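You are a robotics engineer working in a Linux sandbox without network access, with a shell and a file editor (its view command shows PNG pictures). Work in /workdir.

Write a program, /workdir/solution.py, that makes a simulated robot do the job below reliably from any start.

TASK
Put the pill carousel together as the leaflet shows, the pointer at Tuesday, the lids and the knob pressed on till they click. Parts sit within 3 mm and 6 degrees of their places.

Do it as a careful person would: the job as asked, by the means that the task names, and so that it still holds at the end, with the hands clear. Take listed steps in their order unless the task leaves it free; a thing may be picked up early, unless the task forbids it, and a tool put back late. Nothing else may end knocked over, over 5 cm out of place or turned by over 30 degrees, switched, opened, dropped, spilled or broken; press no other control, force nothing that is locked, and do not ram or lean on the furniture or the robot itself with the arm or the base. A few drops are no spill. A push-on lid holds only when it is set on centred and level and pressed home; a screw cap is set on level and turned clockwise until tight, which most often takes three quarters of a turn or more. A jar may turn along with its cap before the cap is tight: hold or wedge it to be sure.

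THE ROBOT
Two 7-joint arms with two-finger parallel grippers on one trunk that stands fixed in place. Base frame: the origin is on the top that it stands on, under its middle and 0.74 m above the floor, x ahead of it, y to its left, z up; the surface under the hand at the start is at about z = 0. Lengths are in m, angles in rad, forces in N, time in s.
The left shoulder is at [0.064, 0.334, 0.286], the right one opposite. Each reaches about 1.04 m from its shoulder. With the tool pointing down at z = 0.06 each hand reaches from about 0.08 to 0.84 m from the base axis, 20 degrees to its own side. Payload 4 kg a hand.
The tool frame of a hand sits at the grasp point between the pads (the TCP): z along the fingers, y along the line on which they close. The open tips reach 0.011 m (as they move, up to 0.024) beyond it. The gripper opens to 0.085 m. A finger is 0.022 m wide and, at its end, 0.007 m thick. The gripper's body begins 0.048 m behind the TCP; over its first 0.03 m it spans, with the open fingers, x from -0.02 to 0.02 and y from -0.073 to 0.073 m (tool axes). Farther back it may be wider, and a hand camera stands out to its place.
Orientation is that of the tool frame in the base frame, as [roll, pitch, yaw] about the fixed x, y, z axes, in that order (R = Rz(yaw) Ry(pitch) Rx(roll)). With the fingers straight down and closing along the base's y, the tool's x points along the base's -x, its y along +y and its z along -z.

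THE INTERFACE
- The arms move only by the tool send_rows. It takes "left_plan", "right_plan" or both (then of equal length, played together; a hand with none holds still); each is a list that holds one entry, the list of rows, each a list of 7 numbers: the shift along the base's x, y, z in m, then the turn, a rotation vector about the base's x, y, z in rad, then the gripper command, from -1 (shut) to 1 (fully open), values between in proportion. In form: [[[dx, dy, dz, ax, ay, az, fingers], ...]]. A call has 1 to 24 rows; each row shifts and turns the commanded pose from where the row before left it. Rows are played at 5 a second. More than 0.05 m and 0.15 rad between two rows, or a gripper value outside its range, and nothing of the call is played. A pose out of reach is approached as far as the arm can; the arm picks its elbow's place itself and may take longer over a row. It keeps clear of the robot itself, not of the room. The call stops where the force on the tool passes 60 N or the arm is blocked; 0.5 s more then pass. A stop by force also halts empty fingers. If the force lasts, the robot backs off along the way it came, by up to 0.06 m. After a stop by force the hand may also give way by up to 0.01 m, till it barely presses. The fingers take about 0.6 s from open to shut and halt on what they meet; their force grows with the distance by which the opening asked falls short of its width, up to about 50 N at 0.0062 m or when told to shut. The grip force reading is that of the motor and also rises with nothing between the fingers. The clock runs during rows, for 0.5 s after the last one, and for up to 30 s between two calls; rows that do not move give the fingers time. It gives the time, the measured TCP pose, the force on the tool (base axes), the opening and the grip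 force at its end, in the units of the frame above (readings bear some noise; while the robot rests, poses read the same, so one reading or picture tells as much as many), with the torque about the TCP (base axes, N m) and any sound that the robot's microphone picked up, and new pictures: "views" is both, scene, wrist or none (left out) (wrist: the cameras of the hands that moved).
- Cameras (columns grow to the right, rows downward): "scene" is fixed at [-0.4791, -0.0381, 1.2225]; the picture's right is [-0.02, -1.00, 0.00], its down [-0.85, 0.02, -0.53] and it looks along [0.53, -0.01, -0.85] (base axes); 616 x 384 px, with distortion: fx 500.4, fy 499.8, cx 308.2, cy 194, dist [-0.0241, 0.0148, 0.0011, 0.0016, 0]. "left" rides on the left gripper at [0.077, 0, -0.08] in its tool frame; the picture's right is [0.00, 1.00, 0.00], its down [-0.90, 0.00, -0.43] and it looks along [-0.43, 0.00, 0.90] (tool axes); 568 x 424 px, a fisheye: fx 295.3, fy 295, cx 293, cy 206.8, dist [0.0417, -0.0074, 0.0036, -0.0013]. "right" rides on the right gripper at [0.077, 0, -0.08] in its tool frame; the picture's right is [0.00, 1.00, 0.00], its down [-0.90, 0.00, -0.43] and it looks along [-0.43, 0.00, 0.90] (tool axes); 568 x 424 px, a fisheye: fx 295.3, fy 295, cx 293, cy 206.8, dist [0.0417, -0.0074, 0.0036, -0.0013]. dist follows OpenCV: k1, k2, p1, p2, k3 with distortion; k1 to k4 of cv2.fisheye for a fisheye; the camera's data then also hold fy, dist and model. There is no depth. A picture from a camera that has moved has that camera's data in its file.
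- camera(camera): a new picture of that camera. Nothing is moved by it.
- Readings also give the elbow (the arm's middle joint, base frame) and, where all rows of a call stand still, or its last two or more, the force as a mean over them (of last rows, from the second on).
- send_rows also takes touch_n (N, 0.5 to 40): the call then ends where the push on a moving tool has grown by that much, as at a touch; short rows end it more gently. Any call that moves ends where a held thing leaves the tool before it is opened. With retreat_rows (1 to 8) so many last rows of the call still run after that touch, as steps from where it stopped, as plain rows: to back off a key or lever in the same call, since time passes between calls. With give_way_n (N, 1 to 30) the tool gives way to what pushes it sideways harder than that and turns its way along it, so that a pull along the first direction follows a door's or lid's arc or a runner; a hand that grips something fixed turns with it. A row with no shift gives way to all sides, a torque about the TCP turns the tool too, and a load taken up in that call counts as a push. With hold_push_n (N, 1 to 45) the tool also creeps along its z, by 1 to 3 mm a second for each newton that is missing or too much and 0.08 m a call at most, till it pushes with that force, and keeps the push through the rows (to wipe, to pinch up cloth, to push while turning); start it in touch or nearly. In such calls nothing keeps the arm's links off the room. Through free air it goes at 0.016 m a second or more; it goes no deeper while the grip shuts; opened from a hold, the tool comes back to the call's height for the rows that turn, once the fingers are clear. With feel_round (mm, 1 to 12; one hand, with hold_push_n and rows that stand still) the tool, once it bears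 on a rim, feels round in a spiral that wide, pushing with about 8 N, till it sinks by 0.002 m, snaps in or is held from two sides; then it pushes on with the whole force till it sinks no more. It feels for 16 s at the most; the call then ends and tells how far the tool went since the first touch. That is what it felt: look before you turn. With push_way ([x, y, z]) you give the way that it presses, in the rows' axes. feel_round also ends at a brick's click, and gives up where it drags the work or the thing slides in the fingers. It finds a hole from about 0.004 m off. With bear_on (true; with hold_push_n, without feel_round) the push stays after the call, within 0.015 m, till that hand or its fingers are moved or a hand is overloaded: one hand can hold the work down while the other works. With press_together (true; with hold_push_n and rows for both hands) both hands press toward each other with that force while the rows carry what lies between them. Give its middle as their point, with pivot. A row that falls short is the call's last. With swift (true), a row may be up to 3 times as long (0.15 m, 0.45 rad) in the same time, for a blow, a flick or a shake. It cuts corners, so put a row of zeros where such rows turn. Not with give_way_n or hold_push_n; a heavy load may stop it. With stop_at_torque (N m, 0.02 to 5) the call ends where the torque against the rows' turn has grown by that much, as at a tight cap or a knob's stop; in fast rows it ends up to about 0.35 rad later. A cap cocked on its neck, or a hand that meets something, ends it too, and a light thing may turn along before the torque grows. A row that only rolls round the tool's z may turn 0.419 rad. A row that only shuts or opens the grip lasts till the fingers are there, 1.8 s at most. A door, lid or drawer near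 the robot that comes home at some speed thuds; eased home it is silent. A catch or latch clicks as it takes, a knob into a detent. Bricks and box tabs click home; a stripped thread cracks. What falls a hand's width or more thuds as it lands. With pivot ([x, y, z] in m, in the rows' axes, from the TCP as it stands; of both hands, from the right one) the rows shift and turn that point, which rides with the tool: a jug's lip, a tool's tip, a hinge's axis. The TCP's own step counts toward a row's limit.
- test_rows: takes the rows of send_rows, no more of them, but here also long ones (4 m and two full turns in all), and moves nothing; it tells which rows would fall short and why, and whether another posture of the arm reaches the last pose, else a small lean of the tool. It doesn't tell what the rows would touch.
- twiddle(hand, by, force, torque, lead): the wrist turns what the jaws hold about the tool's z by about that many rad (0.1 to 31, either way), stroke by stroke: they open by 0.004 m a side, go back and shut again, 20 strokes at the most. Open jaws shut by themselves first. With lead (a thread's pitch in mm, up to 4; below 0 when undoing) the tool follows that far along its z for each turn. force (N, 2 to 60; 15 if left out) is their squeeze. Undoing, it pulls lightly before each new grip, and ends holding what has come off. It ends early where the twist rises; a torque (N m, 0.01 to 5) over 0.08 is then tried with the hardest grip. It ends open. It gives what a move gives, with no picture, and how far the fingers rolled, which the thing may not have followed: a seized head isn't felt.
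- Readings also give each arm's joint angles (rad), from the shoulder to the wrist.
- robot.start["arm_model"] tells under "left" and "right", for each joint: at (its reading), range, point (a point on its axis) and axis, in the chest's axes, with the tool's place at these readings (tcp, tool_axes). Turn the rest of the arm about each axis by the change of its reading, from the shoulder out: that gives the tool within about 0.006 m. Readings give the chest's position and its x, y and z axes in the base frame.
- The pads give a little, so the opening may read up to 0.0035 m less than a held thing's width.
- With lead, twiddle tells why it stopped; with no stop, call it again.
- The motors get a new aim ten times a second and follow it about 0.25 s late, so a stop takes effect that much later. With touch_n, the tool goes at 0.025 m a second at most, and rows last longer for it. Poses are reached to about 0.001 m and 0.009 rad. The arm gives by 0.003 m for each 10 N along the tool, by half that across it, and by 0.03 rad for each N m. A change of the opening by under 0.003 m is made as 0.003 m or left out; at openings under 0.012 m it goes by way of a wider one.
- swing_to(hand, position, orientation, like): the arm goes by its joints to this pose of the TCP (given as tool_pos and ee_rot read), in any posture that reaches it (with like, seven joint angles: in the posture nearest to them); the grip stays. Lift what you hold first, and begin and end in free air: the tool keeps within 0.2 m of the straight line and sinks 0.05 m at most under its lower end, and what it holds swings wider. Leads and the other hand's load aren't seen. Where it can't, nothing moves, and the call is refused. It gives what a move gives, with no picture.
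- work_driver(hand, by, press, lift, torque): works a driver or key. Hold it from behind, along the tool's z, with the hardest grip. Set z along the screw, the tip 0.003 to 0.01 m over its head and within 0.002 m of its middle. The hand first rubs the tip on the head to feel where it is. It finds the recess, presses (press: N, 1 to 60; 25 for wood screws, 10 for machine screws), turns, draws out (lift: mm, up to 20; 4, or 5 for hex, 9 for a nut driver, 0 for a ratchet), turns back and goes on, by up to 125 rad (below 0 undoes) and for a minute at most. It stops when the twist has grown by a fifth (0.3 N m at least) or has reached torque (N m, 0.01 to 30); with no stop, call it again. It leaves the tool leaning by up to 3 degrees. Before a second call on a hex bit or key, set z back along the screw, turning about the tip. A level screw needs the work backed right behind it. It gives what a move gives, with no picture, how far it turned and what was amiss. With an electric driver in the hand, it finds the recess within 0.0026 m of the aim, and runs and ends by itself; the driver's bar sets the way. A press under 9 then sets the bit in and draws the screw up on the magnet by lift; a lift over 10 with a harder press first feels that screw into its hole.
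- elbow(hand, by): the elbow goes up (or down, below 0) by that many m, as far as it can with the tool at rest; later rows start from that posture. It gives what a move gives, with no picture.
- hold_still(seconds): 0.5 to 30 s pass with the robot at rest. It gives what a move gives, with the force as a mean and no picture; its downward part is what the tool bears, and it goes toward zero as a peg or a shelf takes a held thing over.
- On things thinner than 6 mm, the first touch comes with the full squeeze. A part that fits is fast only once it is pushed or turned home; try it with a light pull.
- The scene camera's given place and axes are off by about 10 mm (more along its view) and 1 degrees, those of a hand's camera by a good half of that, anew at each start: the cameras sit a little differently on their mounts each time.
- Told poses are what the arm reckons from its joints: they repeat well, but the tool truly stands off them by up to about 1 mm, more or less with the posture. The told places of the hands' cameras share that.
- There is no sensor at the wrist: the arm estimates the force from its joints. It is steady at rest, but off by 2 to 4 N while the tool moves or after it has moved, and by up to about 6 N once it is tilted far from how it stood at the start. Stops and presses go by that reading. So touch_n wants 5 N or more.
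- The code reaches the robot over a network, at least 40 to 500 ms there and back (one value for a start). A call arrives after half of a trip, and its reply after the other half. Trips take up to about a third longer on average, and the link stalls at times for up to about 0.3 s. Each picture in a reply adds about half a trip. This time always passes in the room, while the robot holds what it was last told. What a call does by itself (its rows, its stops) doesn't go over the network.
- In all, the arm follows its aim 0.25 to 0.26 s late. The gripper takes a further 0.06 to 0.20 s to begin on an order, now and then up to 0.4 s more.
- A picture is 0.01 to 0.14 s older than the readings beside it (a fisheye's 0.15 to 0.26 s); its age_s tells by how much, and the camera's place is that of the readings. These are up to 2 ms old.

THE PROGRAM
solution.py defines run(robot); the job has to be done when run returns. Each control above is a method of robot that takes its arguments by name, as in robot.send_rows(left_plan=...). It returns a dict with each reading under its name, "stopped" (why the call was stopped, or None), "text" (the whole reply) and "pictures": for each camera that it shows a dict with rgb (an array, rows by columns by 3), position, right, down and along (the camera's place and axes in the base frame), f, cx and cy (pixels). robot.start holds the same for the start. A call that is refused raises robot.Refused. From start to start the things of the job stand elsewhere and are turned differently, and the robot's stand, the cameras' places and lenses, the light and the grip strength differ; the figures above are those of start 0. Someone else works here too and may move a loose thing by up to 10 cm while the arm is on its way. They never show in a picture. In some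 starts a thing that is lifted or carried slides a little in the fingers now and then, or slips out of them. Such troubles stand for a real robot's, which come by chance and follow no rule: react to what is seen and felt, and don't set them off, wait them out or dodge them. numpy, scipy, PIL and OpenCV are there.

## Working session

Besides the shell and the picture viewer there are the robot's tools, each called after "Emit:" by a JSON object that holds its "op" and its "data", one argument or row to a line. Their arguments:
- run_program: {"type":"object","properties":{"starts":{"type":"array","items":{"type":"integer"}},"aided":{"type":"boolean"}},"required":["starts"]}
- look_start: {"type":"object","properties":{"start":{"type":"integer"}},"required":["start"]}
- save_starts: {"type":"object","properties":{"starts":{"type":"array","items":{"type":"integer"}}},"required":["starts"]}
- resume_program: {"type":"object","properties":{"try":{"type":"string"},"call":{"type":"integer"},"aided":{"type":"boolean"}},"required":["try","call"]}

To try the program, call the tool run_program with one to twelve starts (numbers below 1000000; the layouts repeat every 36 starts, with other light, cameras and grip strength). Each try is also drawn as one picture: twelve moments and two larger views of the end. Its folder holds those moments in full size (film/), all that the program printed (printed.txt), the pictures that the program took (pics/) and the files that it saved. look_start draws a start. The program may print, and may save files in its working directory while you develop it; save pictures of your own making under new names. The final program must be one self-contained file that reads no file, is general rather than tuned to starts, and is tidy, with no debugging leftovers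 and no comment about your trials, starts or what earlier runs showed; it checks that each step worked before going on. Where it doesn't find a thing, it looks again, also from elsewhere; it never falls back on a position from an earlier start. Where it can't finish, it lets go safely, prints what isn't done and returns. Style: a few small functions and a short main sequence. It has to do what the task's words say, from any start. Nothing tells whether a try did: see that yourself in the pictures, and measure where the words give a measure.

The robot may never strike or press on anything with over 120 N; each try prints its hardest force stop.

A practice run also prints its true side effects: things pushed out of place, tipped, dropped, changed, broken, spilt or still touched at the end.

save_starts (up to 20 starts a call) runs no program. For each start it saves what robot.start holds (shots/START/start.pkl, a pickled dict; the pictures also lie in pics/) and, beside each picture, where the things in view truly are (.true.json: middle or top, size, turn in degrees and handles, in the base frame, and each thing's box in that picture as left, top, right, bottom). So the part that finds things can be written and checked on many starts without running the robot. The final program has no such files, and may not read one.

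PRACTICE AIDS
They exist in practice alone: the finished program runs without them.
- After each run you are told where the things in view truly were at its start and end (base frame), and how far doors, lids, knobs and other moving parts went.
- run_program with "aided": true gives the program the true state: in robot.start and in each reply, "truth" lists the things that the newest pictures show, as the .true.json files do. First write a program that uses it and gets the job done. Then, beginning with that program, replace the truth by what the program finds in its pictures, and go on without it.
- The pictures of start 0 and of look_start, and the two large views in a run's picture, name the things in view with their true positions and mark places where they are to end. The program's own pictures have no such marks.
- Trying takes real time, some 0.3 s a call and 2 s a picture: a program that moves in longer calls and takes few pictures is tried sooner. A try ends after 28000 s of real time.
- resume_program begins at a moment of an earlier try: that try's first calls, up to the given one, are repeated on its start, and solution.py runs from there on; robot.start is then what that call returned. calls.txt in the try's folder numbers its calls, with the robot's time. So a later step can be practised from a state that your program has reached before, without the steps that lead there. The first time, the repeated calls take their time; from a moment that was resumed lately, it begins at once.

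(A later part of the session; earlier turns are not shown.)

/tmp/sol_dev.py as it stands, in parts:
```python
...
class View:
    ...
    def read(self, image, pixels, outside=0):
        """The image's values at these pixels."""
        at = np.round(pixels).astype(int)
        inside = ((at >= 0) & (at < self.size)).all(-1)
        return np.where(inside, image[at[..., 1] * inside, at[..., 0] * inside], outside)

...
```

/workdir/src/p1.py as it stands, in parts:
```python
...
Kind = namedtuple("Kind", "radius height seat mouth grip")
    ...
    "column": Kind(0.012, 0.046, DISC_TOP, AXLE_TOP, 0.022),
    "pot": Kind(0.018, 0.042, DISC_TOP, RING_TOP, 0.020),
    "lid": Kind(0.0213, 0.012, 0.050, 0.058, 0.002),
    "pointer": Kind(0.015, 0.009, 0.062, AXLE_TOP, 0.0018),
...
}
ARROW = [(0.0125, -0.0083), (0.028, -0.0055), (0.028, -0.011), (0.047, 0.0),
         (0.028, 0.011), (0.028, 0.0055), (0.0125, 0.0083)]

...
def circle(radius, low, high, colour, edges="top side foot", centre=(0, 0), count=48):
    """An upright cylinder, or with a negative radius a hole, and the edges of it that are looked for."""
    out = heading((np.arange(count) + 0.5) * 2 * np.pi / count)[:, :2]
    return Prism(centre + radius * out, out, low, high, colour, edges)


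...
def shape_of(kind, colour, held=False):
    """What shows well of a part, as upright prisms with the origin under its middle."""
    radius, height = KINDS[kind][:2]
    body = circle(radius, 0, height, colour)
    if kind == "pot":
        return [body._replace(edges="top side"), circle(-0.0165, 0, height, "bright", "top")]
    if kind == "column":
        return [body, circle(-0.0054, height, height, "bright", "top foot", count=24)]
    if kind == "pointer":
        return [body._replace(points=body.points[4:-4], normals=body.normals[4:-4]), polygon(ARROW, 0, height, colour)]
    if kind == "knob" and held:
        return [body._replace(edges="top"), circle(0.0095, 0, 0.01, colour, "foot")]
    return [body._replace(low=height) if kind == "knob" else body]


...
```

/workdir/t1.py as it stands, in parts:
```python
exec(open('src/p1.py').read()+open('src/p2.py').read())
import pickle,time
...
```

```bash
cd /workdir && cat src/p3.py
```

```text
# ------------------------------------------------------------------ what is where

SHOULDERS = {"left": np.array([0.06, 0.33, 0.286]), "right": np.array([0.06, -0.33, 0.286])}
ROBOT_SOLIDS = np.array(  # the arms' feet and the camera mast, as cylinders (x, y, radius, low, high)
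    [(*at[:2], radius, low, high) for at in SHOULDERS.values()
     for radius, low, high in ((0.05, 0, 0.24), (0.075, 0.24, 0.34))]
    + [(0, 0, 0.052, 0, 0.05), (0, 0, 0.04, 0, 0.09)]
    + [(x, 0, 0.034, 0.08, 0.125) for x in (-0.09, -0.06, -0.03, 0, 0.02, 0.045)]
    + [(-0.012 - 0.107 * z, 0, 0.028, z, z + 0.2) for z in (0.12, 0.32, 0.52)])


def centroid(contour):
    m = cv2.moments(contour)
    return np.array([m["m10"], m["m01"]]) / (m["m00"] + 1e-9)


def patches(view):
    """The patches that stand out from the table: the parts that each could be, and its convex outline."""
    def cleaned(mask):
        return cv2.morphologyEx(mask.astype(np.uint8), cv2.MORPH_OPEN, np.ones((3, 3), np.uint8))

    white = cleaned(view.mask("white") & (view.smooth.min(2) > 0.85))
    free = cleaned(view.mask("table") + view.gripper == 0) > white
    labels = np.max([cleaned(view.mask(day)) * (i + 1) for i, day in enumerate(DAYS)], 0)
    for _ in range(10):
        labels = np.where(free & (labels == 0), cv2.dilate(labels, None), labels)
    groups = [(labels == i + 1, [("pot", day), ("lid", day)]) for i, day in enumerate(DAYS)]
    groups += [(white, [("knob", "white")]), (free & (labels == 0), [("column", "grey"), ("pointer", "black")])]
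    taken = np.zeros_like(view.gripper)
    for mask, parts in groups:
        for contour in cv2.findContours(np.uint8(mask > taken), cv2.RETR_EXTERNAL, cv2.CHAIN_APPROX_SIMPLE)[0]:
            if 80 < cv2.contourArea(contour) < 20000:
                hull = cv2.convexHull(contour)
                if len(parts) == 2 and cv2.contourArea(contour) > 0.5 * cv2.contourArea(hull):
                    cv2.fillConvexPoly(taken, hull, 1)
                yield parts, hull.astype(np.float32)


def shade_of(view, patch):
    """How bright a patch is against the table round it; None unless it lies on the table in full view."""
    filled = cv2.fillConvexPoly(np.zeros_like(view.gripper), patch.astype(np.int32), 1)
    around = cv2.dilate(filled, None, iterations=6) > cv2.dilate(filled, None, iterations=2)
    table, inside = around & view.table, cv2.erode(filled, None, iterations=2) > 0
    cut_off = (patch < 2).any() or (patch > view.size - 3).any() or view.gripper[around].mean() > 0.1
    if cut_off or table.sum() < 0.45 * around.sum() or not inside.any():
        return None
    return np.median(view.smooth[inside].max(1)) / np.median(view.smooth[table].max(1))


def explain(view, patch, shade, kind, colour):
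    """How well this part, standing on the table, explains a patch; and its place and turn."""
    cloud, height = corners_of(shape_of(kind, colour)), KINDS[kind].height / 2
    middle = view.on_plane(centroid(patch), height)[0]
    guesses = [(0.0, cloud)]
    if kind == "pointer":
        guesses = [(yaw, cloud @ spin(yaw).T) for yaw in np.arange(0, 2 * np.pi, 0.2)]
    if kind == "column":  # its side takes on the table's colour
        guesses.append((0.0, cloud[cloud[:, 2] > 0]))
    answers = []
    for yaw, points in guesses:
        place = middle * (1, 1, 0)
        for _ in range(4):
            model = cv2.convexHull(view.pixels(points + place).astype(np.float32))
            place = place + middle - view.on_plane(centroid(model), height)[0]
        shared = cv2.intersectConvexConvex(model, patch)[0]
        answers.append((shared / (cv2.contourArea(model) + cv2.contourArea(patch) - shared), place, yaw))
    overlap, place, yaw = max(answers, key=lambda answer: answer[0])
    odd = np.log(shade / SHADES[colour] / (0.56 if kind == "pot" else 1)) / (0.15 if kind in ("lid", "knob") else 0.3)
    return overlap - 0.05 * odd ** 2, place, yaw, kind, colour


class Thing:
    """A part that lies loose on the table."""

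    def __init__(self):
        self.votes, self.sights = {}, {}

    def note(self, weight, place, yaw, *part):
        self.votes[part] = self.votes.get(part, 0) + weight
        if part not in self.sights or weight > 0.6 * self.sights[part][0]:
            self.sights[part] = weight, place, yaw
        self.part = self.kind, self.colour = max(self.votes, key=self.votes.get)
        _, self.place, self.yaw = self.sights[self.part]

    def solids(self):
        radius, height = KINDS[self.kind][:2]
        tips = [self.place + d * heading(self.yaw) for d in (0.022, 0.036)] if self.kind == "pointer" else []
        return [(*self.place[:2], radius, 0, height)] + [(*tip[:2], 0.011, 0, height) for tip in tips]

    def measure(self, view):
        """Refines its place from its outline; tells whether that was found."""
        shape = shape_of(*self.part)
        x, share = fit(lambda x: [(view, shape, spin(x[2]), x * (1, 1, 0))], [*self.place[:2], self.yaw],
                       np.array([0.008, 0.008, 0.2 if self.kind == "pointer" else 1e-6]))
        log("measure", self.place[:2], x, share, tr(*self.part))
        if share > 0.35:
            self.note(10, x * (1, 1, 0), x[2], *self.part)
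        return share > 0.35

    def gone(self, view):
        spots = self.place + 0.009 * heading(np.arange(8) * np.pi / 4) + KINDS[self.kind].height * UP
        return np.linalg.norm(self.place - view.eye) < 0.55 and view.shows("table", spots).all()


class World:
    """The leaflet, the base (x, y, direction of Tuesday), the loose parts and those already fitted."""

    def __init__(self, leaflet):
        self.leaflet, self.base, self.loose, self.fitted = leaflet, None, [], []

    def seat_of(self, kind, colour):
        offset = ring_offset(colour, self.base[2]) if colour in DAYS else 0
        return np.array([*self.base[:2], KINDS[kind].seat]) + offset

    def carousel_solids(self):
        if self.base is None:
            return []
        solids = [(*self.base[:2], 0.005, 0, AXLE_TOP)]
        for kind, colour in self.fitted:
            x, y, z = self.seat_of(kind, colour)
            solids.append((x, y, KINDS[kind].radius, z, z + KINDS[kind].height))
        return solids

    def solids(self, but=()):
        disc = [] if self.base is None else [(*self.base[:2], DISC_RADIUS, 0, DISC_TOP),
                                             (*self.base[:2], RING_CIRCLE + 0.022, 0, RING_TOP)]
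        loose = [solid for thing in self.loose if thing not in but for solid in thing.solids()]
        return np.array([*ROBOT_SOLIDS, *disc, *self.carousel_solids(), *loose])

    def leaflet_gap(self, points):
        """Distance to the leaflet on its stand, or to the walls round it."""
        x, y, z = np.moveaxis((points - self.leaflet * (1, 1, 0)) @ spin(self.leaflet[2]), -1, 0)
        front = (z * LEAFLET_BACK - x * LEAFLET_TOP) / np.hypot(LEAFLET_BACK, LEAFLET_TOP)
        stand = np.maximum(np.maximum(front, z - LEAFLET_TOP), abs(y) - LEAFLET_HALF)
        return np.minimum(stand - 0.006, np.minimum(WALL_BEHIND_LEAFLET - x, WALL_BESIDE_LEAFLET - abs(y)))

    def gap(self, centres, radii, but=()):
        """Room between sets of spheres and all that is known."""
        x, y, radius, low, high = self.solids(but).T
        across = np.hypot(centres[..., 0, None] - x, centres[..., 1, None] - y) - radius
        along = np.maximum(low - centres[..., 2, None], centres[..., 2, None] - high)
        apart = np.hypot(np.maximum(across, 0), np.maximum(along, 0)) + np.minimum(np.maximum(across, along), 0)
        return (np.minimum(apart.min(-1), self.leaflet_gap(centres)) - radii).min(-1)

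    def off_leaflet(self, view, point):
        sight = point + np.linspace(0, 0.8, 40)[:, None] * (view.eye - point)
        return self.leaflet_gap(sight).min() > -0.004

    def find(self, part):
        things = [thing for thing in self.loose if thing.part == part]
        return max(things, key=lambda thing: thing.votes[part], default=None)

    def note_parts(self, view):
        """Notes the parts in a picture, and forgets those whose places show bare table."""
        seen = []
        for parts, patch in patches(view):
            spot = view.on_plane(centroid(patch), 0.01)[0]
            distance = np.linalg.norm(spot - view.eye)
            shade = distance < 0.6 and self.off_leaflet(view, spot) and shade_of(view, patch)
            if not shade:
                continue
            match, place, *rest = max((explain(view, patch, shade, *part) for part in parts), key=lambda a: a[0])
            if match > 0.55 and self.gap(place[None] + 0.005 * UP, 0, self.loose) > 0:
                same = [t for t in self.loose + seen
                        if np.linalg.norm(t.place - place) < (0.045 if t.part == tuple(rest[1:]) else 0.022)]
                seen.append(same[0] if same else Thing())
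                seen[-1].note((match - 0.5) / distance ** 2, place, *rest)
        self.loose = list(dict.fromkeys(seen + [thing for thing in self.loose if not thing.gone(view)]))
        return seen

    def guess_base(self, view):
        """The rough place and turn of the base, from its white rim and its coloured rings; or None."""
        grid = np.stack(np.meshgrid(np.arange(0.08, 0.56, 0.008), np.arange(-0.3, 0.36, 0.008), DISC_TOP), -1)
        grid, out = grid.reshape(-1, 1, 3), heading(np.arange(24) * np.pi / 12)
        votes = (view.shows("white", grid + 0.102 * out) & view.shows("table", grid + 0.122 * out)).sum(1)
        middle, yaws = grid[votes == votes.max()].mean((0, 1)), np.radians(np.arange(0, 360, 3))
        walls = np.vstack([radius * out + 0.01 * UP for radius in (0.018, 0.021)])
        hits = sum(view.shows(day, middle + ring_offset(day, yaws)[:, None] + walls).mean(1) for day in DAYS)
        return np.array([*middle[:2], yaws[hits.argmax()]]) if votes.max() >= 10 and hits.max() > 0.7 else None

    def note_base(self, view, held=()):
        """Measures the base where it was, or else where it seems to be now; tells whether it was found."""
        shape, known = base_shape(self.fitted), self.base
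        for afresh in (False, True):
            self.base = self.guess_base(view) if afresh else known
            if self.base is not None:
                x, share = fit(lambda x: [(view, shape, spin(x[3]), x[:3])], np.insert(self.base, 2, 0),
                               np.array([0.005, 0.005, 0.002, 0.05]), [*self.carousel_solids(), *held],
                               (16, 8, 4, 2.5) if afresh else (8, 4, 2.5))
                log("base", x, share)
                if share > 0.5:
                    self.base = x[[0, 1, 3]]
                    return True
        self.base = known
        return False
```

```bash
cd /workdir && cat src/p4.py src/dev.py build.sh
```

```text
# ------------------------------------------------------------------ moving
# A pose is (x, y, z, yaw, tilt): yaw is the side that the camera is on, and tilt swings the fingers toward it.

WRIST, CAMERA = 0.31, np.array([0.077, 0.0, -0.08])
ROW_SHIFT, ROW_TURN = 0.044, 0.13
YAWS = np.radians(np.arange(0, 360, 15))


class Trouble(Exception):
    """A step did not work out."""


def tool_axes(poses):
    return spin(poses[..., 3], -poses[..., 4]) * (1, -1, -1)


def poses_at(point, in_tool, yaws, tilts):
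    """The poses, for all these yaws and tilts, that bring a point given in the tool frame to this point."""
    yaws, tilts = (a.ravel() for a in np.meshgrid(yaws, tilts))
    poses = np.c_[np.zeros((len(yaws), 3)), yaws, tilts]
    poses[:, :3] = point - tool_axes(poses) @ in_tool
    return poses


def shifted(pose, shift):
    return np.concatenate([pose[..., :3] + shift, pose[..., 3:]], -1)


def backed(pose, distance):
    return shifted(pose, -distance * tool_axes(pose)[..., 2])


def line(*stops):
    """A path of straight stretches through these poses."""
    return np.vstack([stops[0], *(np.linspace(a, [*b[:3], a[3] + wrap(b[3] - a[3]), b[4]], 12)
                                  for a, b in zip(stops, stops[1:]))])


def paced(path, shift=ROW_SHIFT, most=999):
    """Poses along a path, about as far apart as a row may go."""
    path = np.c_[path[:, :3], np.unwrap(path[:, 3]), path[:, 4]]
    steps = np.diff(path, axis=0)
    cost = np.maximum(np.linalg.norm(steps[:, :3], axis=1) / shift, np.linalg.norm(steps[:, 3:], axis=1) / ROW_TURN)
    cost = np.r_[0, np.cumsum(cost + 1e-6)]
    marks = np.linspace(0, cost[-1], min(int(np.ceil(cost[-1])), most) + 1)[1:]
    return np.stack([np.interp(marks, cost, column) for column in path.T], 1)


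def hand_spheres(opening):
    """The fingers, gripper, camera and wrist as spheres (x, y, z, radius) in the tool frame."""
    tip, pad = tip_reach(opening), opening / 2
    finger = [(x, pad + 0.004, tip - 0.004, 0.004) for x in (-0.007, 0, 0.007)]
    finger += [(x, pad + 0.006, tip - z, 0.006) for x in (-0.005, 0.005) for z in (0.012, 0.022)]
    finger += [(0, pad + 0.011, tip - 0.035, 0.011), (0, pad + 0.016, tip - 0.055, 0.019), (0, 0.045, -0.07, 0.028)]
    body = [(0, 0, -0.075, 0.028), (0, 0, -0.12, 0.045), (0.08, 0, -0.095, 0.03), (0.045, 0, -0.12, 0.03),
            (0, 0, -0.18, 0.062), (0, 0, -0.25, 0.048), (0, 0, -WRIST, 0.055)]
    return np.array(finger + [(x, -y, z, r) for x, y, z, r in finger] + body)


class Hand:
    """One arm with its gripper and camera. All hands share the newest reply of the robot."""

    def __init__(self, name, robot, replies):
        self.name, self.robot, self.replies = name, robot, replies
        self.side, self.shoulder = (1 if name == "left" else -1), SHOULDERS[name]
        self.opening, self.load, self.parked, self.clicked = 0.085, None, False, False
        self.mount, self.tint = np.zeros(6), None

    def reading(self, what):
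        return np.array(self.replies[-1][f"{self.name}_{what}"])

    def frame(self):
        return self.reading("tool_pos"), Rotation.from_euler("xyz", self.reading("ee_rot")).as_matrix()

    def pose(self):
        tcp, axes = self.frame()
        yaw = np.arctan2(axes[0, 1], -axes[1, 1])
        return np.array([*tcp, yaw, np.arctan2(axes[:, 2] @ heading(yaw), -axes[2, 2])])

    def view(self):
        view = View(self.replies[-1]["pictures"][self.name], self.tint, self.mount)
        view.hide_gripper(*self.frame(), self.reading("width"))
        self.tint = view.tint
        return view

    def polar(self, poses):
        """Bearing and distance of the wrist from the shoulder, height, yaw against that bearing, and tilt."""
        x, y, _ = np.moveaxis(backed(poses, WRIST)[..., :3] - self.shoulder, -1, 0)
        bearing = np.arctan2(y, x)
        return np.stack([bearing, np.hypot(x, y), poses[..., 2], wrap(poses[..., 3] - bearing), poses[..., 4]], -1)

    def unpolar(self, polar):
        bearing, distance, height, twist, tilt = np.moveaxis(polar, -1, 0)
        yaw = bearing + twist
        at = self.shoulder + distance[..., None] * heading(bearing) + WRIST * np.sin(tilt)[..., None] * heading(yaw)
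        return np.stack([at[..., 0], at[..., 1], height, yaw, tilt], -1)

    def reaches(self, poses):
        stretch = np.linalg.norm(backed(poses, WRIST)[..., :3] - self.shoulder, axis=-1)
        bearing, distance, _, twist, _ = np.moveaxis(self.polar(poses), -1, 0)
        return (stretch > 0.262) & (stretch < 0.69) & (distance > 0.19) & (abs(twist) < 2.8) & (abs(bearing) < 2.85)

    def gap(self, world, poses, opening=None, but=(), loaded=True):
        spheres = hand_spheres(self.opening if opening is None else opening)
        if loaded and self.load is not None:
            spheres = np.vstack([spheres, self.load.spheres()])
        centres = poses[:, None, :3] + spheres[:, :3] @ tool_axes(poses).transpose(0, 2, 1)
        bulky = spheres[:, 3] > 0.018
        over_table = (centres[:, bulky, 2] - spheres[bulky, 3]).min(1)
        return np.minimum(world.gap(centres, spheres[:, 3], but), over_table)

    def routes(self, world, goal):
        """Clear paths to a pose: round the shoulder, lowest first."""
        start = self.pose()
        needed = min(0.015, self.gap(world, np.array([start, goal])).min() - 0.003)
        for height in (0.0, 0.16, 0.23, 0.34):
            tops = np.array([start, goal])
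            tops[:, 2] = np.maximum(tops[:, 2], height)
            first, last = self.polar(tops)
            last_joint = -self.side * self.reading("joint angles")[6]
            first[3] = last_joint + wrap(first[3] - last_joint)
            path = np.vstack([line(start, tops[0]), self.unpolar(np.linspace(first, last, 60)), line(tops[1], goal)])
            if self.gap(world, path).min() > needed:
                yield path

    def rows(self, poses):
        tcp, axes = self.frame()
        frames = np.concatenate([axes[None], tool_axes(poses)])
        turns = Rotation.from_matrix(frames[1:] @ frames[:-1].transpose(0, 2, 1)).as_rotvec()
        shifts = np.diff(np.vstack([tcp, poses[:, :3]]), axis=0)
        return [[*row, self.finger_order()] for row in np.c_[shifts, turns].tolist()]

    def finger_order(self):
        return float(np.clip(2 * self.opening / 0.085 - 1, -1, 1))

    def can_follow(self, path):
        reply = self.robot.test_rows(**{f"{self.name}_plan": [self.rows(paced(path, most=24))]})
        log("test", reply["text"][:200])
        return "fall short" not in reply["text"]

    def send(self, rows=(), still=0, **options):
        rows = list(rows) + [[0.0] * 6 + [self.finger_order()]] * still
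        views = options.pop("views", "none")
        while rows:
            plan, rows = rows[:24], rows[24:]
            reply = self.robot.send_rows(**{f"{self.name}_plan": [plan]}, views="none" if rows else views, **options)
            self.replies[:] = [reply]
            self.clicked |= bool(re.search("heard:.*(snap|click)", reply["text"]))
            if reply["stopped"]:
                break
        return self.replies[-1]

    def follow(self, path, shift=ROW_SHIFT, **options):
        """Moves along a path that should be free."""
        self.parked = False
        reply = self.send(self.rows(paced(path, shift)), **options)
        miss = np.linalg.norm(self.reading("tool_pos") - path[-1, :3])
        if reply["stopped"] or miss > 0.02:
            raise Trouble(f"the {self.name} hand did not get there: {reply['stopped'] or 'out of reach'}")

    def move(self, *poses, **options):
        self.follow(line(self.pose(), *poses), **options)

    def line_up(self, pose):
        """Comes down to a pose in steps that trim away what the joints' friction leaves."""
        for step, height in enumerate((0.009, 0.005, 0.003, 0.001, 0.0)):
            self.move(shifted(pose, height * UP), shift=0.025, still=1)
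            if step and np.linalg.norm(self.reading("tool_pos")[:2] - pose[:2]) < 0.0004:
                break
        log("lined up", step, 1000 * (self.reading("tool_pos") - pose[:3]))

    def lower(self, height):
        """Goes straight down until the tool touches; tells how far over the given height that was."""
        way = self.reading("tool_pos")[2] - height + 0.005
        count = int(way / 0.003) + 1
        self.send([[0.0, 0.0, float(-way / count), 0.0, 0.0, 0.0, self.finger_order()]] * count, touch_n=7)
        return self.reading("tool_pos")[2] - height

    def push(self, force, **options):
        self.send(still=4, hold_push_n=force, push_way=[0.0, 0.0, -1.0], **options)
        return self.reading("tool_pos")[2]

    def set_fingers(self, opening):
        self.opening = opening
        self.send(still=3)

    def holds(self):
        return self.reading("gripper_force") > 5 and 0.0005 < self.reading("width") - self.opening < 0.009


# ---- development hooks
import pickle, time
np.set_printoptions(precision=4, suppress=True, linewidth=200)
_S = {"n": 0, "clock": 0, "truth": None}
def log(*a):
    if a[0] == "test" and "every row" in a[1]: return
    print(f"[{_S['n']} {_S['clock']:.0f}s]", *[round(float(x), 4) if isinstance(x, (float, np.floating)) else x for x in a])
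def extra(reply):
    return [l for l in reply["text"].split("\n") if not l.startswith(("left_", "right_", "clock", "chest", "left joints", "right joints", "stopped"))]
def tr(kind, colour):
    t = (_S["truth"] or {}).get(f"{colour} {kind}")
    return t and (t["centre"], t["foot_top_z"], t["yaw"], t["tilt"])
def true_load(load, tcp, axes):
    t = tr(*load.part)
    return t and (1000 * (np.r_[t[0][:2], t[1][0]] - tcp) @ axes).round(1).tolist() + [t[3]]
class Spy:
    def __init__(s, r): s.r = r; s.start = r.start; s.Refused = r.Refused
    def __getattr__(s, name):
        def call(**k):
            reply = getattr(s.r, name)(**k); _S["n"] += 1
            if name != "test_rows":
                _S["clock"] = reply.get("clock", 0)
                if reply.get("truth"): _S["truth"] = {t["name"].replace("pill ", ""): t for t in reply["truth"]}
                if "heard" in reply["text"] or reply["stopped"] and "as much as" not in reply["stopped"]: log("!!", reply["stopped"], extra(reply))
            return reply
        return call
_view = Hand.view
def _spy_view(self):
    v = _view(self)
    job = _S.get("job"); w = job.world if job else None
    rec = dict(hand=self.name, reply=self.replies[-1], mount=self.mount, tint=self.tint,
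               load=None if self.load is None else dict(vars(self.load)), base=None if w is None else w.base,
               leaflet=None if w is None else w.leaflet, fitted=[] if w is None else list(w.fitted))
    pickle.dump(rec, open(f"view{_S['n']:03d}{self.name[0]}.pkl", "wb"))
    return v
Hand.view = _spy_view
_survey = Job.survey
def _spy_survey(self):
    _S["job"] = self
    _survey(self)
    log("things", [(t.colour, t.kind, t.place[:2].round(3).tolist(), round(t.votes[t.part], 1)) for t in self.world.loose if self.world.find(t.part) is not t or t.votes[t.part] < 0.5],
        "missing", [s for s in STEPS if not self.world.find(s)])
Job.survey = _spy_survey
_run = run
def run(robot):
    t = time.time(); c = time.process_time()
    try: _run(Spy(robot))
    finally: print("real", round(time.time() - t), "cpu", round(time.process_time() - c))
cd /workdir; cat src/p[1-9].py > solution.py; [ "$1" = dev ] && cat src/dev.py >> solution.py; python3 -m py_compile solution.py; wc -l solution.py
```

```bash
cd /workdir && cat src/p5.py
```

```text
# ------------------------------------------------------------------ the job

FIRST_LOOKS = {"left": [(0.42, 0.36), (0.18, 0.2)], "right": [(0.42, -0.3), (0.16, -0.17)]}
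MORE_LOOKS = [(0.3, 0.03), (0.2, 0.5), (0.5, 0.5), (0.02, 0.17), (0.42, 0.03), (0.2, -0.5), (0.45, -0.5), (0.62, -0.3),
              (0.02, -0.17), (-0.1, -0.05), (-0.1, 0.05), (0.6, 0.33), (0.0, 0.48), (0.0, -0.48)]
ALL_LOOKS = MORE_LOOKS + FIRST_LOOKS["left"] + FIRST_LOOKS["right"]
STEPS = ([("column", "grey")] + [(kind, day) for kind in ("pot", "lid") for day in LEAFLET_ORDER]
         + [("pointer", "black"), ("knob", "white")])
TILTS = (0, 0.3, -0.3, 0.55, -0.55, 0.8, 1.05, 1.3)
HOVER, CARRY_HEIGHT = 0.07, 0.096


class Load:
    """A part in the fingers, with its foot and axes in the tool frame."""

    def __init__(self, thing, tcp, axes):
        self.part = self.kind, self.colour = thing.part
        self.foot, self.axes = (thing.place - tcp) @ axes * (1, 0, 1), axes.T @ spin(thing.yaw)
        self.tilt = np.arctan2(self.axes[0, 2], -self.axes[2, 2])

    def nose(self):
        """Where it points, from the hand's yaw, when it is held upright."""
        x, y, _ = tool_axes(np.array([0, 0, 0, 0, self.tilt])) @ self.axes[:, 0]
        return np.arctan2(y, x)

    def spheres(self):
        ring = (KINDS[self.kind].radius - 0.004) * heading(np.arange(8) * np.pi / 4) + 0.004 * UP
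        tip = [(0.04, 0, 0.004)] if self.kind == "pointer" else []
        points = self.foot + np.array([*ring, *tip]) @ self.axes.T
        return np.c_[points, np.full(len(points), 0.004)]

    def solid(self, tcp, axes):
        x, y, z = tcp + axes @ self.foot
        return x, y, KINDS[self.kind].radius + 0.001, z, z + KINDS[self.kind].height

    def measure(self, view, tcp, axes):
        """Finds how it sits in the fingers now."""
        def model(x):
            return [(view, shape, axes @ spin(0.0, x[3]) @ self.axes @ spin(x[4]), tcp + axes @ x[:3])]

        shape = shape_of(*self.part, held=True)
        spread = np.array([0.002, 0.0007, 0.001, 0.02, 0.1 if self.kind == "pointer" else 1e-6])
        x, share = fit(model, [*self.foot, 0, 0], spread, reaches=(12, 6, 3, 2.5))
        log("load", 1000 * self.foot, 1000 * x[:3], x[3:], share, true_load(self, tcp, axes))
        if share > 0.4:
            self.foot, self.axes = x[:3], axes.T @ model(x)[0][2]
            tilt = np.arctan2(self.axes[0, 2], -self.axes[2, 2])
            self.tilt = tilt if abs(tilt - self.tilt) > 0.04 else self.tilt


def grasps(kind, place, yaws, tilts):
    """Poses in which the pads pinch a standing part, with the tips clear of the table."""
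    part, poses = KINDS[kind], []
    for tilt in tilts:
        height = max(part.grip + 0.008, 0.002 + 0.011 * abs(np.sin(tilt)) + 0.008 * np.cos(tilt))
        poses.append(poses_at(place + height * UP, (tip_reach(2 * part.radius) - 0.008) * UP, yaws, tilt))
    return np.vstack(poses)


class Job:
    def __init__(self, robot):
        self.robot, self.replies = robot, [robot.start]
        self.hands = [Hand(name, robot, self.replies) for name in SHOULDERS]
        self.views = [hand.view() for hand in self.hands] + [View(robot.start["pictures"]["scene"])]
        self.world = World(find_leaflet(self.views))
        self.failures, self.dice = 0, np.random.default_rng(0)

    # ---- getting about

    def park(self, hand):
        twist = np.clip(hand.polar(hand.pose())[3], -1.6, 1.6)
        places = ((0.7, 0.3), (0.7, 0.21), (0.2, 0.21), (1.6, 0.25))
        spots = hand.unpolar(np.array([(hand.side * bearing, distance, 0.31, turn, 0)
                                       for bearing, distance in places for turn in (twist, 2.4, -2.4)]))
        for spot in spots[hand.gap(self.world, spots) > 0.015]:
            for path in hand.routes(self.world, spot):
                if hand.can_follow(path):
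                    hand.follow(path)
                    hand.parked = True
                    return
        raise Trouble(f"the {hand.name} hand cannot get out of the way")

    def go(self, options, **send):
        """Takes the cheapest option (cost, hand, pose, poses that are to follow) that the arm can reach."""
        for _, hand, pose, then in sorted(options, key=lambda option: option[0])[:40]:
            for other in self.hands:
                if other is not hand and not other.parked:
                    self.park(other)
            for path in hand.routes(self.world, pose):
                if hand.can_follow(np.vstack([path, line(pose, *then)])):
                    log("go", hand.name, _, pose)
                    hand.follow(path, **send)
                    return hand, pose, then
        raise Trouble("there is no way to it")

    def effort(self, hand, poses):
        """A cost for the way to these poses and for awkward postures there; varied after a failure."""
        now, there = hand.polar(hand.pose()), hand.polar(poses)
        stretch = np.linalg.norm(backed(poses, WRIST)[:, :3] - hand.shoulder, axis=1)
        awkward = 0.5 * ramp(abs(there[:, 3]), 2.2, 2.8) + 0.4 * ramp(stretch, 0.3, 0.262) + 0.6 * ramp(stretch, 0.55, 0.69)
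        variety = max(self.failures - 1, 0) * self.dice.random(len(poses))
        return 0.1 * abs(there - now)[:, [0, 3]].sum(1) + 0.2 * hand.parked + awkward + variety

    # ---- looking

    def look_at(self, x, y, hands=None, distance=0.3):
        """Takes a picture of the table round a spot."""
        options, aim = [], CAMERA + (distance + 0.08) * np.array([-0.2, 0, 0.98])
        poses = poses_at(np.array([x, y, 0]), aim, YAWS, (0.2, 0, 0.45, -0.25))
        eyes = poses[:, :3] + tool_axes(poses) @ CAMERA
        blocked = self.world.gap(np.linspace((x, y, 0.02), eyes, 20, axis=1)[:, 4:], 0) < 0.01
        for hand in hands or self.hands:
            cost = self.effort(hand, poses) + 2 * abs(poses[:, 4] - 0.2) + 2 * blocked
            fine = hand.reaches(poses) & (hand.gap(self.world, poses) > 0.02)
            options += [(c, hand, pose, []) for c, pose in zip(cost[fine], poses[fine])]
        view = self.go(options, still=2, views="wrist")[0].view()
        self.world.note_base(view)
        self.world.note_parts(view)
        self.views.append(view)
        return view

    def search(self, found, spots, hands=None):
        for spot in spots:
            if found():
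                break
            with contextlib.suppress(Trouble):
                self.look_at(*spot, hands)
        return found()

    def calibrate(self, hand):
        """Finds how a camera sits on its mount, from pictures of the base with the hand turned several ways."""
        views, world = [], self.world
        way = 1 if hand.polar(hand.pose())[3] < 0 else -1
        for twist, aim in itertools.cycle([(-2.2, (0.04, 0.04, 0.19)), (-0.75, (0.0, -0.035, 0.125)),
                                           (0.75, (0.03, 0.035, 0.125)), (2.2, (0.01, -0.04, 0.19))]):
            poses = np.vstack([poses_at(np.array([*world.base[:2], up]), aim, YAWS, 0.0) for up in (0, 0.05, 0.11)])
            cost = 2 * abs(hand.polar(poses)[:, 3] - way * twist) + 8 * poses[:, 2]
            fine = hand.reaches(poses) & (hand.gap(world, poses) > 0.015)
            self.go([(c, hand, pose, []) for c, pose in zip(cost[fine], poses[fine])], still=2, views="wrist")
            views.append(hand.view())
            guess = world.guess_base(views[-1])
            if guess is not None and np.linalg.norm(guess[:2] - world.base[:2]) > 0.025:
                world.base, views = guess, views[-1:]
            if len(views) == 4:
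                break
        shape = base_shape()
        x, share = fit(lambda x: [(copy.copy(v).remount(x[:6]), shape, spin(x[8]), x[6:] * (1, 1, 0)) for v in views],
                       [*hand.mount, *world.base], np.array([0.005] * 3 + [0.008] * 3 + [0.01, 0.01, 0.1]),
                       world.carousel_solids(), (24, 12, 6, 3, 2.5))
        log("calibrate", hand.name, x, share, tr("base", "carousel"))
        if share > 0.7:
            hand.mount, world.base = x[:6], x[6:]
        return share > 0.7

    def survey(self):
        world = self.world
        for hand in self.hands:
            if self.search(lambda: world.base is not None or None, ALL_LOOKS, [hand]) is None:
                raise Trouble("the base is nowhere to be seen")
            while not self.calibrate(hand):
                self.failures += 1
                if self.failures > 3:
                    raise Trouble("the base cannot be measured")
                self.look_at(*world.base[:2], [hand])
            world.loose = [] if hand is self.hands[0] else world.loose
            self.search(lambda: False, FIRST_LOOKS[hand.name], [hand])
        world.leaflet = find_leaflet(self.views)

    # ---- taking

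    def seat_poses(self, hand, part, yaws, tilt):
        """Poses in which a hand holds a part in its seat, the room round the fingers there, and which will do."""
        poses = grasps(part[0], self.world.seat_of(*part), yaws, [tilt])
        gap = hand.gap(self.world, poses, 2 * KINDS[part[0]].radius + 0.008, loaded=False)
        return poses, gap, hand.reaches(poses) & (gap > 0.001) & (abs(tilt) < 0.6)

    def room_to_take(self, hand, thing, poses):
        return np.min([hand.gap(self.world, backed(poses, d), but=[thing]) for d in (0, 0.02, 0.045, HOVER)], 0)

    def grasp_options(self, thing):
        is_pointer, options = thing.kind == "pointer", []
        yaws = thing.yaw + np.radians([0, 20, -20, 180, 160, 200]) if is_pointer else YAWS
        for hand, tilt in itertools.product(self.hands, TILTS):
            poses = grasps(thing.kind, thing.place, yaws, [tilt])
            gap = self.room_to_take(hand, thing, poses)
            direct = self.seat_poses(hand, thing.part, yaws + is_pointer * (self.world.base[2] - thing.yaw), tilt)[2]
            direct = direct if is_pointer else direct.any()
            cost = self.effort(hand, poses) + 3 * ramp(gap, 0.012, 0.0) + 2 * abs(tilt) + 2.0 * ~direct
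            fine = hand.reaches(poses) & (gap > 0.002)
            options += [(c, hand, backed(pose, HOVER), [pose]) for c, pose in zip(cost[fine], poses[fine])]
        return options

    def take(self, part):
        """Picks a part up and returns the hand that holds it."""
        world, width = self.world, 2 * KINDS[part[0]].radius
        thing = self.search(lambda: world.find(part), ALL_LOOKS)
        if thing is None:
            raise Trouble("it is nowhere to be seen")
        for hand in self.hands:
            hand.opening = width + 0.016
        hand, _, (pose,) = self.go(self.grasp_options(thing), still=2, views="wrist")
        view, expected = hand.view(), thing.place
        world.note_parts(view)
        if thing is not world.find(part) or not thing.measure(view):
            world.loose = [other for other in world.loose if other is not thing]
            self.search(lambda: world.find(part), [expected[:2]], [hand])
            raise Trouble("it is not where it was")
        pose = grasps(thing.kind, thing.place, pose[3], [pose[4]])[0]
        if np.linalg.norm(thing.place - expected) > 0.02 or self.room_to_take(hand, thing, pose[None])[0] < 0.001:
            raise Trouble("it has to be taken another way")
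        hand.move(backed(pose, 0.045), pose, shift=0.018, still=1)
        hand.set_fingers(width - 0.004)
        log("width", hand.reading("width"), hand.reading("gripper_force"), 1000 * (hand.reading("tool_pos") - pose[:3]))
        hand.load = Load(thing, *hand.frame())
        world.loose.remove(thing)
        if not hand.holds():
            raise Trouble("the fingers missed it")
        hand.move(shifted(pose, 0.012 * UP), backed(shifted(pose, 0.012 * UP), HOVER), shift=0.03)
        return hand

    def let_go(self, hand, back=HOVER):
        hand.set_fingers(2 * KINDS[hand.load.kind].radius + 0.008)
        hand.load = None
        hand.move(backed(hand.pose(), back), shift=0.03)

    def set_aside(self, hand):
        """Stands the held part on a free spot from which a hand can take it to its seat."""
        world, load, options = self.world, hand.load, []
        fitters = [other for other in self.hands if self.seat_poses(other, load.part, YAWS, 0.0)[2].any()]
        for x, y in itertools.product(np.arange(0.12, 0.5, 0.03), np.arange(-0.36, 0.37, 0.03)):
            spot = np.array([x, y, 0])
            room, upright = world.gap(spot[None] + 0.01 * UP, 0), grasps(load.kind, spot, YAWS, [0.0])
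            if room > 0.045 and any(other.reaches(upright).sum() > 8 for other in fitters or self.hands):
                poses = poses_at(spot, load.foot, YAWS[::2], load.tilt)
                cost = self.effort(hand, poses) + 2 * ramp(room, 0.08, 0.04) + np.linalg.norm(spot - hand.pose()[:3])
                fine = hand.reaches(poses) & (hand.gap(world, poses, hand.opening + 0.012) > 0.002)
                options += [(c, hand, shifted(pose, HOVER * UP), [pose]) for c, pose in zip(cost[fine], poses[fine])]
        pose = self.go(options)[2][0]
        hand.move(shifted(pose, 0.01 * UP), shift=0.025)
        hand.lower(pose[2])
        thing, (tcp, axes) = Thing(), hand.frame()
        thing.note(10, (tcp + axes @ load.foot) * (1, 1, 0), pose[3] + load.nose(), *load.part)
        self.let_go(hand)
        world.loose.append(thing)

    # ---- fitting

    def seat_options(self, hand):
        """Ways to a pose from which the camera sees both the held part and its seat."""
        world, load = self.world, hand.load
        yaws = world.base[2] - load.nose() if load.kind == "pointer" else YAWS
        poses, gap, fine = self.seat_poses(hand, load.part, yaws, load.tilt)
        above = shifted(poses, (CARRY_HEIGHT - KINDS[load.kind].seat) * UP)
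        looks = shifted(above, -0.035 * heading(poses[:, 3]))
        cost = self.effort(hand, poses) + 2 * ramp(gap, 0.014, 0.002)
        fine &= hand.reaches(looks) & (hand.gap(world, looks) > 0.005)
        return [(cost[i], hand, looks[i], [above[i], poses[i]]) for i in np.flatnonzero(fine)]

    def aim(self, hand):
        """Carries the held part over its seat and returns the pose in which it is home."""
        world, load = self.world, hand.load
        for _ in range(4):
            yaw = self.go(self.seat_options(hand), still=2, views="wrist")[1][3]
            view, expected = hand.view(), world.base
            load.measure(view, *hand.frame())
            if not world.note_base(view, [load.solid(*hand.frame())]):
                self.look_at(*world.base[:2], [hand])
            elif np.linalg.norm(world.base[:2] - expected[:2]) < 0.015:
                yaw = world.base[2] - load.nose() if load.kind == "pointer" else yaw
                return poses_at(world.seat_of(*load.part), load.foot, yaw, load.tilt)[0]
        raise Trouble("the base cannot be measured")

    def set_in(self, hand):
        """Lowers the held part into its seat, feeling round if it bears on the rim; tells whether it went in."""
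        kind, home = KINDS[hand.load.kind], self.aim(hand)
        depth = kind.mouth - kind.seat
        hand.move(shifted(home, (CARRY_HEIGHT - 0.005 - kind.seat) * UP), shift=0.025)
        hand.line_up(shifted(home, (depth + 0.004) * UP))
        left = hand.lower(home[2])
        log("touch", 1000 * (hand.reading("tool_pos") - home[:3]), hand.reading("ft_force"))
        if left > 0.0045:
            left = hand.push(12, feel_round=3) - home[2]
            log("feel", 1000 * (hand.reading("tool_pos") - home[:3]), hand.reading("ft_force"), extra(self.replies[-1]))
        if not hand.holds():
            raise Trouble("it slipped from the fingers")
        if abs(left) > 0.0045:
            hand.move(shifted(home, (CARRY_HEIGHT - kind.seat) * UP), shift=0.015)
        return abs(left) <= 0.0045

    def press(self, hand, top):
        """Presses on a lid or the knob with the shut finger tips until it clicks."""
        pose = poses_at(top, tip_reach(0) * UP, hand.pose()[3], 0.0)[0]
        hand.move(shifted(pose, 0.012 * UP))
        hand.set_fingers(0.0)
        left = hand.lower(pose[2])
        log("top", 1000 * left)
        for force in (24, 35, 45):
            if not hand.clicked:
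                z = hand.push(force)
                log("press", force, 1000 * (z - pose[2]), hand.reading("ft_force"), hand.clicked)
        hand.move(shifted(pose, 0.04 * UP))

    def fit_in(self, hand):
        part, hand.clicked = hand.load.part, False
        if not any(self.set_in(hand) for _ in range(3)):
            raise Trouble("it does not go in")
        to_press = part[0] in ("lid", "knob")
        self.let_go(hand, 0.025 if to_press else 0.05)
        self.world.fitted.append(part)
        if to_press and not hand.clicked:
            self.press(hand, self.world.seat_of(*part) + KINDS[part[0]].height * UP)
        log("seat", self.world.seat_of(*part), tr(*part), hand.clicked)

    def recover(self):
        """Gets the hands empty and clear, and looks where a lost part has gone."""
        for hand in self.hands:
            load, spot = hand.load, hand.pose()[:2]
            if load is not None and hand.holds():
                hand.move(shifted(hand.pose(), max(0.14 - hand.pose()[2], 0.001) * UP), shift=0.02)
                self.set_aside(hand)
            elif load is not None:
                self.let_go(hand)
                self.look_at(*spot, [hand])

    def do(self, part):
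        self.failures = 0
        for _ in range(8):
            try:
                self.recover()
                hand = self.take(part)
                if self.seat_options(hand):
                    return self.fit_in(hand)
            except Trouble as trouble:
                print(f"{part[1]} {part[0]}: {trouble}")
                self.failures += 1
        raise Trouble("gave up")


def run(robot):
    job = Job(robot)
    job.survey()
    for step in STEPS:
        log("=====", *step)
        job.do(step)
    job.look_at(*job.world.base[:2], distance=0.2)
    for hand in job.hands:
        job.park(hand)
```

```bash
cd /workdir && cat t12.py; cat off.py; cat sumlog.py; ls runs; ls runs/009*/ | head -30
```

```text
exec(open('off.py').read())
import sys
np.set_printoptions(precision=2)
for kind in sys.argv[2:]:
  done=set(); E=[]
  for f in held(sys.argv[1],kind):
    r,h,v=load(f); L=r['load']; tcp,axes=h.frame(); t=truth(r,kind,L['colour'])
    if (f[:17],L['colour']) in done or (t and t['tilt']>1): continue
    done.add((f[:17],L['colour']))
    shape=shape_of(kind,L['colour'],True)
    model=lambda x:[(v,shape,axes@L['axes']@spin(x[3]),tcp+axes@x[:3])]
    out=[]
    for sz in (1e-6,.002):
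      for off in (0,):
        x,s=fit(model,[*L['foot'],0],np.array([.002,.001,sz,.1 if kind=='pointer' else 1e-6]),reaches=(12,6,3,2.5))
        out+=[1000*(x[:3]-L['foot']),round(s,2)]
    tf=np.zeros(3)
    if t:
        c=np.r_[t['centre'][:2],t['foot_top_z'][0]]
        if kind=='pointer': c=c-.016*heading(np.radians(t['yaw']-90))
        tf=1000*((c-tcp)@axes-L['foot'])
    print(f[5:],L['colour'],*out,'true',tf); E.append(np.r_[out[0]-tf,out[2]-tf])
  print(kind,np.mean(E,0),np.std(E,0))
import subprocess; subprocess.run('cat src/p[1-9].py src/dev.py > /tmp/sol_dev.py',shell=True)
exec(open('/tmp/sol_dev.py').read())
Hand.view=_view
import glob, show
def load(f):
    r=pickle.load(open(f,'rb'))
    h=Hand(r['hand'],None,[r['reply']]); h.mount=r['mount']; h.tint=r['tint']
    return r,h,h.view()
def truth_of(run):
    T={}
    for f in sorted(glob.glob(run+'/view*.pkl')):
        for t in pickle.load(open(f,'rb'))['reply'].get('truth',[]): T.setdefault(t['name'].replace('pill ',''),t)
    return T
def calib(fs,base):
    vs=[load(f)[2] for f in fs]; shape=base_shape()
    return fit(lambda x: [(copy.copy(v).remount(x[:6]), shape, spin(x[8]), x[6:] * (1, 1, 0)) for v in vs],
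               [0]*6+list(base), np.array([0.005] * 3 + [0.008] * 3 + [0.01, 0.01, 0.1]), [(*base[:2],.005,0,.081)], (24, 12, 6, 3, 2.5))
def crop(v,shape,axes,origin,half=50,k=5,solids=()):
    c=v.pixels(origin+corners_of(shape).mean(0)@axes.T).astype(int); x0,y0=np.clip(c-half,0,v.size-2*half)
    im=cv2.resize(show.rgb(v)[y0:y0+2*half,x0:x0+2*half],None,fx=k,fy=k,interpolation=cv2.INTER_CUBIC)
    for p in shape:
        local,at,n,good=find_edges(v,p,axes,origin,2.5,solids)
        for q,a,g in zip(v.pixels(local@axes.T+origin),at,good):
            cv2.circle(im,tuple(np.round((q-(x0,y0)+.5)*k-.5).astype(int).tolist()),1,(0,0,255) if g else (255,0,255),-1)
    return im
def truth(r,kind,colour):
    return ([t for t in r['reply'].get('truth',[]) if t['name'].replace('pill ','')==f"{colour} {kind}"]+[None])[0]
def held(pattern,kind):
    for f in sorted(glob.glob(pattern+'/view*.pkl')):
        r=pickle.load(open(f,'rb'))
        if r['load'] and r['load']['kind']==kind and r['reply'][r['hand']+'_tool_pos'][2]<.17: yield f
import sys,re
for run in sys.argv[1:]:
    print('##',run)
    for l in open(run+'/printed.txt'):
        l=re.sub(r' +',' ',l.rstrip())
        if re.search(r'\] (go|base|lined up|top|width|seat|press 24 .*True)',l) or "heard: snap" in l: continue
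        l=re.sub(r'(\d\.\d\d?)\d+(?=[ \]])',lambda m:m.group(0) if 'measure' in l or 'calib' in l else m.group(1),l)
        print(l[:200])
002_start1
004_start5
005_start5
006_start5
006_start7
007_start0
007_start1
007_start11
007_start14
007_start2
007_start20
007_start27
007_start3
008_start7
009_start5
009_start7
runs/009_start5/:
calls.txt
film
film.png
pics
printed.txt
solution.py
view000l.pkl
view000r.pkl
view004l.pkl
view006l.pkl
view008l.pkl
view010l.pkl
view012l.pkl
view014l.pkl
view016l.pkl
view020r.pkl
view022r.pkl
view024r.pkl
view026r.pkl
view028r.pkl
view030r.pkl
view032r.pkl
view037r.pkl
view047r.pkl
view052r.pkl
view060r.pkl
view066r.pkl
view068r.pkl
view073r.pkl
```

```bash
cd /workdir && python3 - <<'E'
import re
s=open('src/p1.py').read()
s=s.replace('''"pot": Kind(0.018, 0.042,''','''"pot": Kind(0.018, 0.042,''')
s=s.replace('"lid": Kind(0.0213,','"lid": Kind(0.0214,')
s=s.replace('circle(-0.0165, 0, height, "bright", "top")','circle(-0.0157, 0, height, "bright", "top")')
s=s.replace('''return [body._replace(edges="top"), circle(0.0095, 0, 0.01, colour, "foot")]''','''return [circle(0.015, 0, height, colour, "top"), circle(0.0109, 0, 0.01, colour, "foot")]''')
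s=s.replace('''ARROW = [(0.0125, -0.0083), (0.028, -0.0055), (0.028, -0.011), (0.047, 0.0),
         (0.028, 0.011), (0.028, 0.0055), (0.0125, 0.0083)]''','''ARROW = [(0.0122, -0.0088), (0.0284, -0.006), (0.0284, -0.012), (0.0476, 0.0),
         (0.0284, 0.012), (0.0284, 0.006), (0.0122, 0.0088)]''')
open('src/p1.py','w').write(s)
E
python3 t12.py 'runs/009*' pot lid column pointer knob
```

```text
009_start5/view052r.pkl green [-0.41  0.99  0.  ] 0.85 [-1.24  0.83  0.76] 0.82 true [ 0.1  -0.12  0.4 ]
009_start5/view073r.pkl yellow [-0.92  0.38  0.  ] 0.91 [-2.33  0.4   1.65] 0.95 true [-0.23  0.34  0.5 ]
009_start5/view093l.pkl orange [-0.61  1.86  0.  ] 0.95 [-0.99  1.85  0.45] 0.95 true [-1.05 -0.25  0.21]
009_start5/view109r.pkl red [-0.37  0.57  0.  ] 0.92 [-1.46  0.54  1.19] 0.9 true [-0.03  0.46  0.3 ]
009_start5/view122r.pkl pink [1.53 0.17 0.  ] 0.83 [0.72 0.06 0.96] 0.92 true [ 2.28 -0.02  0.94]
009_start5/view158r.pkl purple [-0.7   0.12  0.  ] 0.8 [-0.93  0.13  0.23] 0.82 true [-0.01  0.52 -0.39]
009_start5/view171r.pkl blue [-0.48 -0.35  0.  ] 0.87 [-0.87 -0.32  0.41] 0.87 true [ 0.07  0.35 -0.2 ]
009_start7/view051r.pkl green [-0.83  1.12  0.  ] 0.76 [-0.91  1.11  0.1 ] 0.76 true [-0.6   0.47  0.1 ]
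009_start7/view070l.pkl yellow [-0.93  0.06  0.  ] 0.93 [-2.59 -0.06  1.84] 1.0 true [-0.6  -0.23  0.29]
009_start7/view085l.pkl orange [-0.46 -0.09  0.  ] 0.97 [-0.79 -0.13  0.36] 0.95 true [-0.17  0.32  0.1 ]
009_start7/view098l.pkl red [-1.82 -0.78  0.  ] 0.77 [-2.02 -0.76  0.21] 0.8 true [-1.72 -0.06  0.6 ]
009_start7/view115l.pkl pink [-1.76 -0.09  0.  ] 0.77 [-2.15 -0.09  0.42] 0.75 true [-2.06 -0.06 -0.2 ]
009_start7/view131l.pkl purple [-1.62 -0.3  -0.  ] 0.73 [-1.2  -0.29 -0.43] 0.72 true [-1.6   0.59  0.09]
009_start7/view144l.pkl blue [-1.69 -0.24  0.  ] 0.78 [-1.8  -0.22  0.1 ] 0.73 true [-1.39 -0.06  0.5 ]
pot [-0.29  0.09 -0.23 -0.82  0.06  0.36] [0.34 0.77 0.34 0.75 0.75 0.58]
009_start5/view229r.pkl green [ 0.03 -0.34 -0.  ] 0.97 [ 0.35 -0.39 -0.45] 1.0 true [ 0.08 -0.19 -0.3 ]
009_start5/view248r.pkl yellow [-0.55 -0.18 -0.  ] 1.0 [-0.3  -0.21 -0.34] 1.0 true [-0.35  0.63 -0.5 ]
009_start5/view269r.pkl orange [-0.35 -0.2   0.  ] 1.0 [-0.51 -0.2   0.2 ] 1.0 true [0.56 0.82 0.3 ]
009_start5/view291l.pkl red [ 0.35  1.24 -0.  ] 0.97 [ 0.35  1.24 -0.01] 0.97 true [-0.41 -0.   -0.2 ]
009_start5/view311r.pkl pink [-0.82 -0.43  0.  ] 0.97 [-1.   -0.41  0.25] 0.97 true [0. 0. 0.]
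009_start5/view329r.pkl purple [0.03 0.02 0.  ] 0.91 [-0.23  0.02  0.34] 0.91 true [0.83 0.2  0.1 ]
009_start5/view349l.pkl blue [-1.64  0.52 -0.  ] 0.94 [-1.62  0.52 -0.02] 0.97 true [-2.85 -0.45  0.4 ]
009_start7/view243r.pkl green [-0.89  0.87 -0.  ] 0.86 [-0.62  0.86 -0.37] 0.89 true [-0.13  0.34 -0.2 ]
009_start7/view262r.pkl yellow [-1.64  0.52 -0.  ] 1.0 [-1.25  0.5  -0.52] 0.97 true [-0.88 -0.16 -0.4 ]
009_start7/view280r.pkl orange [-0.83 -0.02  0.  ] 1.0 [-0.88 -0.02  0.08] 1.0 true [-0.2  -0.66  0.  ]
009_start7/view300l.pkl red [-1.    0.34 -0.  ] 1.0 [-0.74  0.37 -0.38] 1.0 true [-1.64  0.55 -0.03]
009_start7/view403l.pkl pink [-1.01 -0.87  0.  ] 0.89 [-1.1  -0.87  0.13] 0.89 true [0. 0. 0.]
009_start7/view421l.pkl purple [-0.38 -1.09  0.  ] 0.74 [-0.36 -1.07 -0.01] 0.74 true [ 0.89  0.02 -0.5 ]
009_start7/view442l.pkl blue [ 1.23 -0.38  0.  ] 0.97 [ 1.06 -0.36  0.25] 0.94 true [1.23 0.04 0.7 ]
lid [-0.33 -0.08  0.05 -0.28 -0.08 -0.02] [0.72 0.74 0.33 0.79 0.74 0.27]
009_start5/view037r.pkl grey [-0.26  0.37 -0.  ] 0.89 [-0.24  0.37 -0.03] 0.89 true [ 0.94 -0.11  0.1 ]
009_start7/view037r.pkl grey [-0.45  0.75 -0.  ] 0.83 [-0.07  0.73 -0.5 ] 0.83 true [-0.64  0.15 -0.09]
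column [-0.5   0.54 -0.01 -0.3   0.53 -0.27] [0.7  0.06 0.09 0.88 0.05 0.15]
009_start5/view371r.pkl black [ 0.11 -0.22  0.  ] 0.72 [ 0.09 -0.22  0.04] 0.72 true [0.75 0.15 0.3 ]
009_start7/view463r.pkl black [1.06 0.97 0.  ] 0.79 [1.03 0.97 0.04] 0.79 true [1.67 0.59 0.2 ]
pointer [-0.63  0.01 -0.25 -0.65 -0.   -0.21] [0.02 0.38 0.05 0.02 0.37 0.05]
009_start5/view389l.pkl white [ 0.03  0.56 -0.  ] 0.82 [ 0.23  0.56 -0.26] 0.9 true [0. 0. 0.]
009_start7/view620l.pkl white [-0.92 -0.14  0.  ] 0.74 [-1.34 -0.17  0.49] 0.74 true [0. 0. 0.]
knob [-0.44  0.21  0.   -0.55  0.2   0.11] [0.47 0.35 0.   0.78 0.37 0.37]
```

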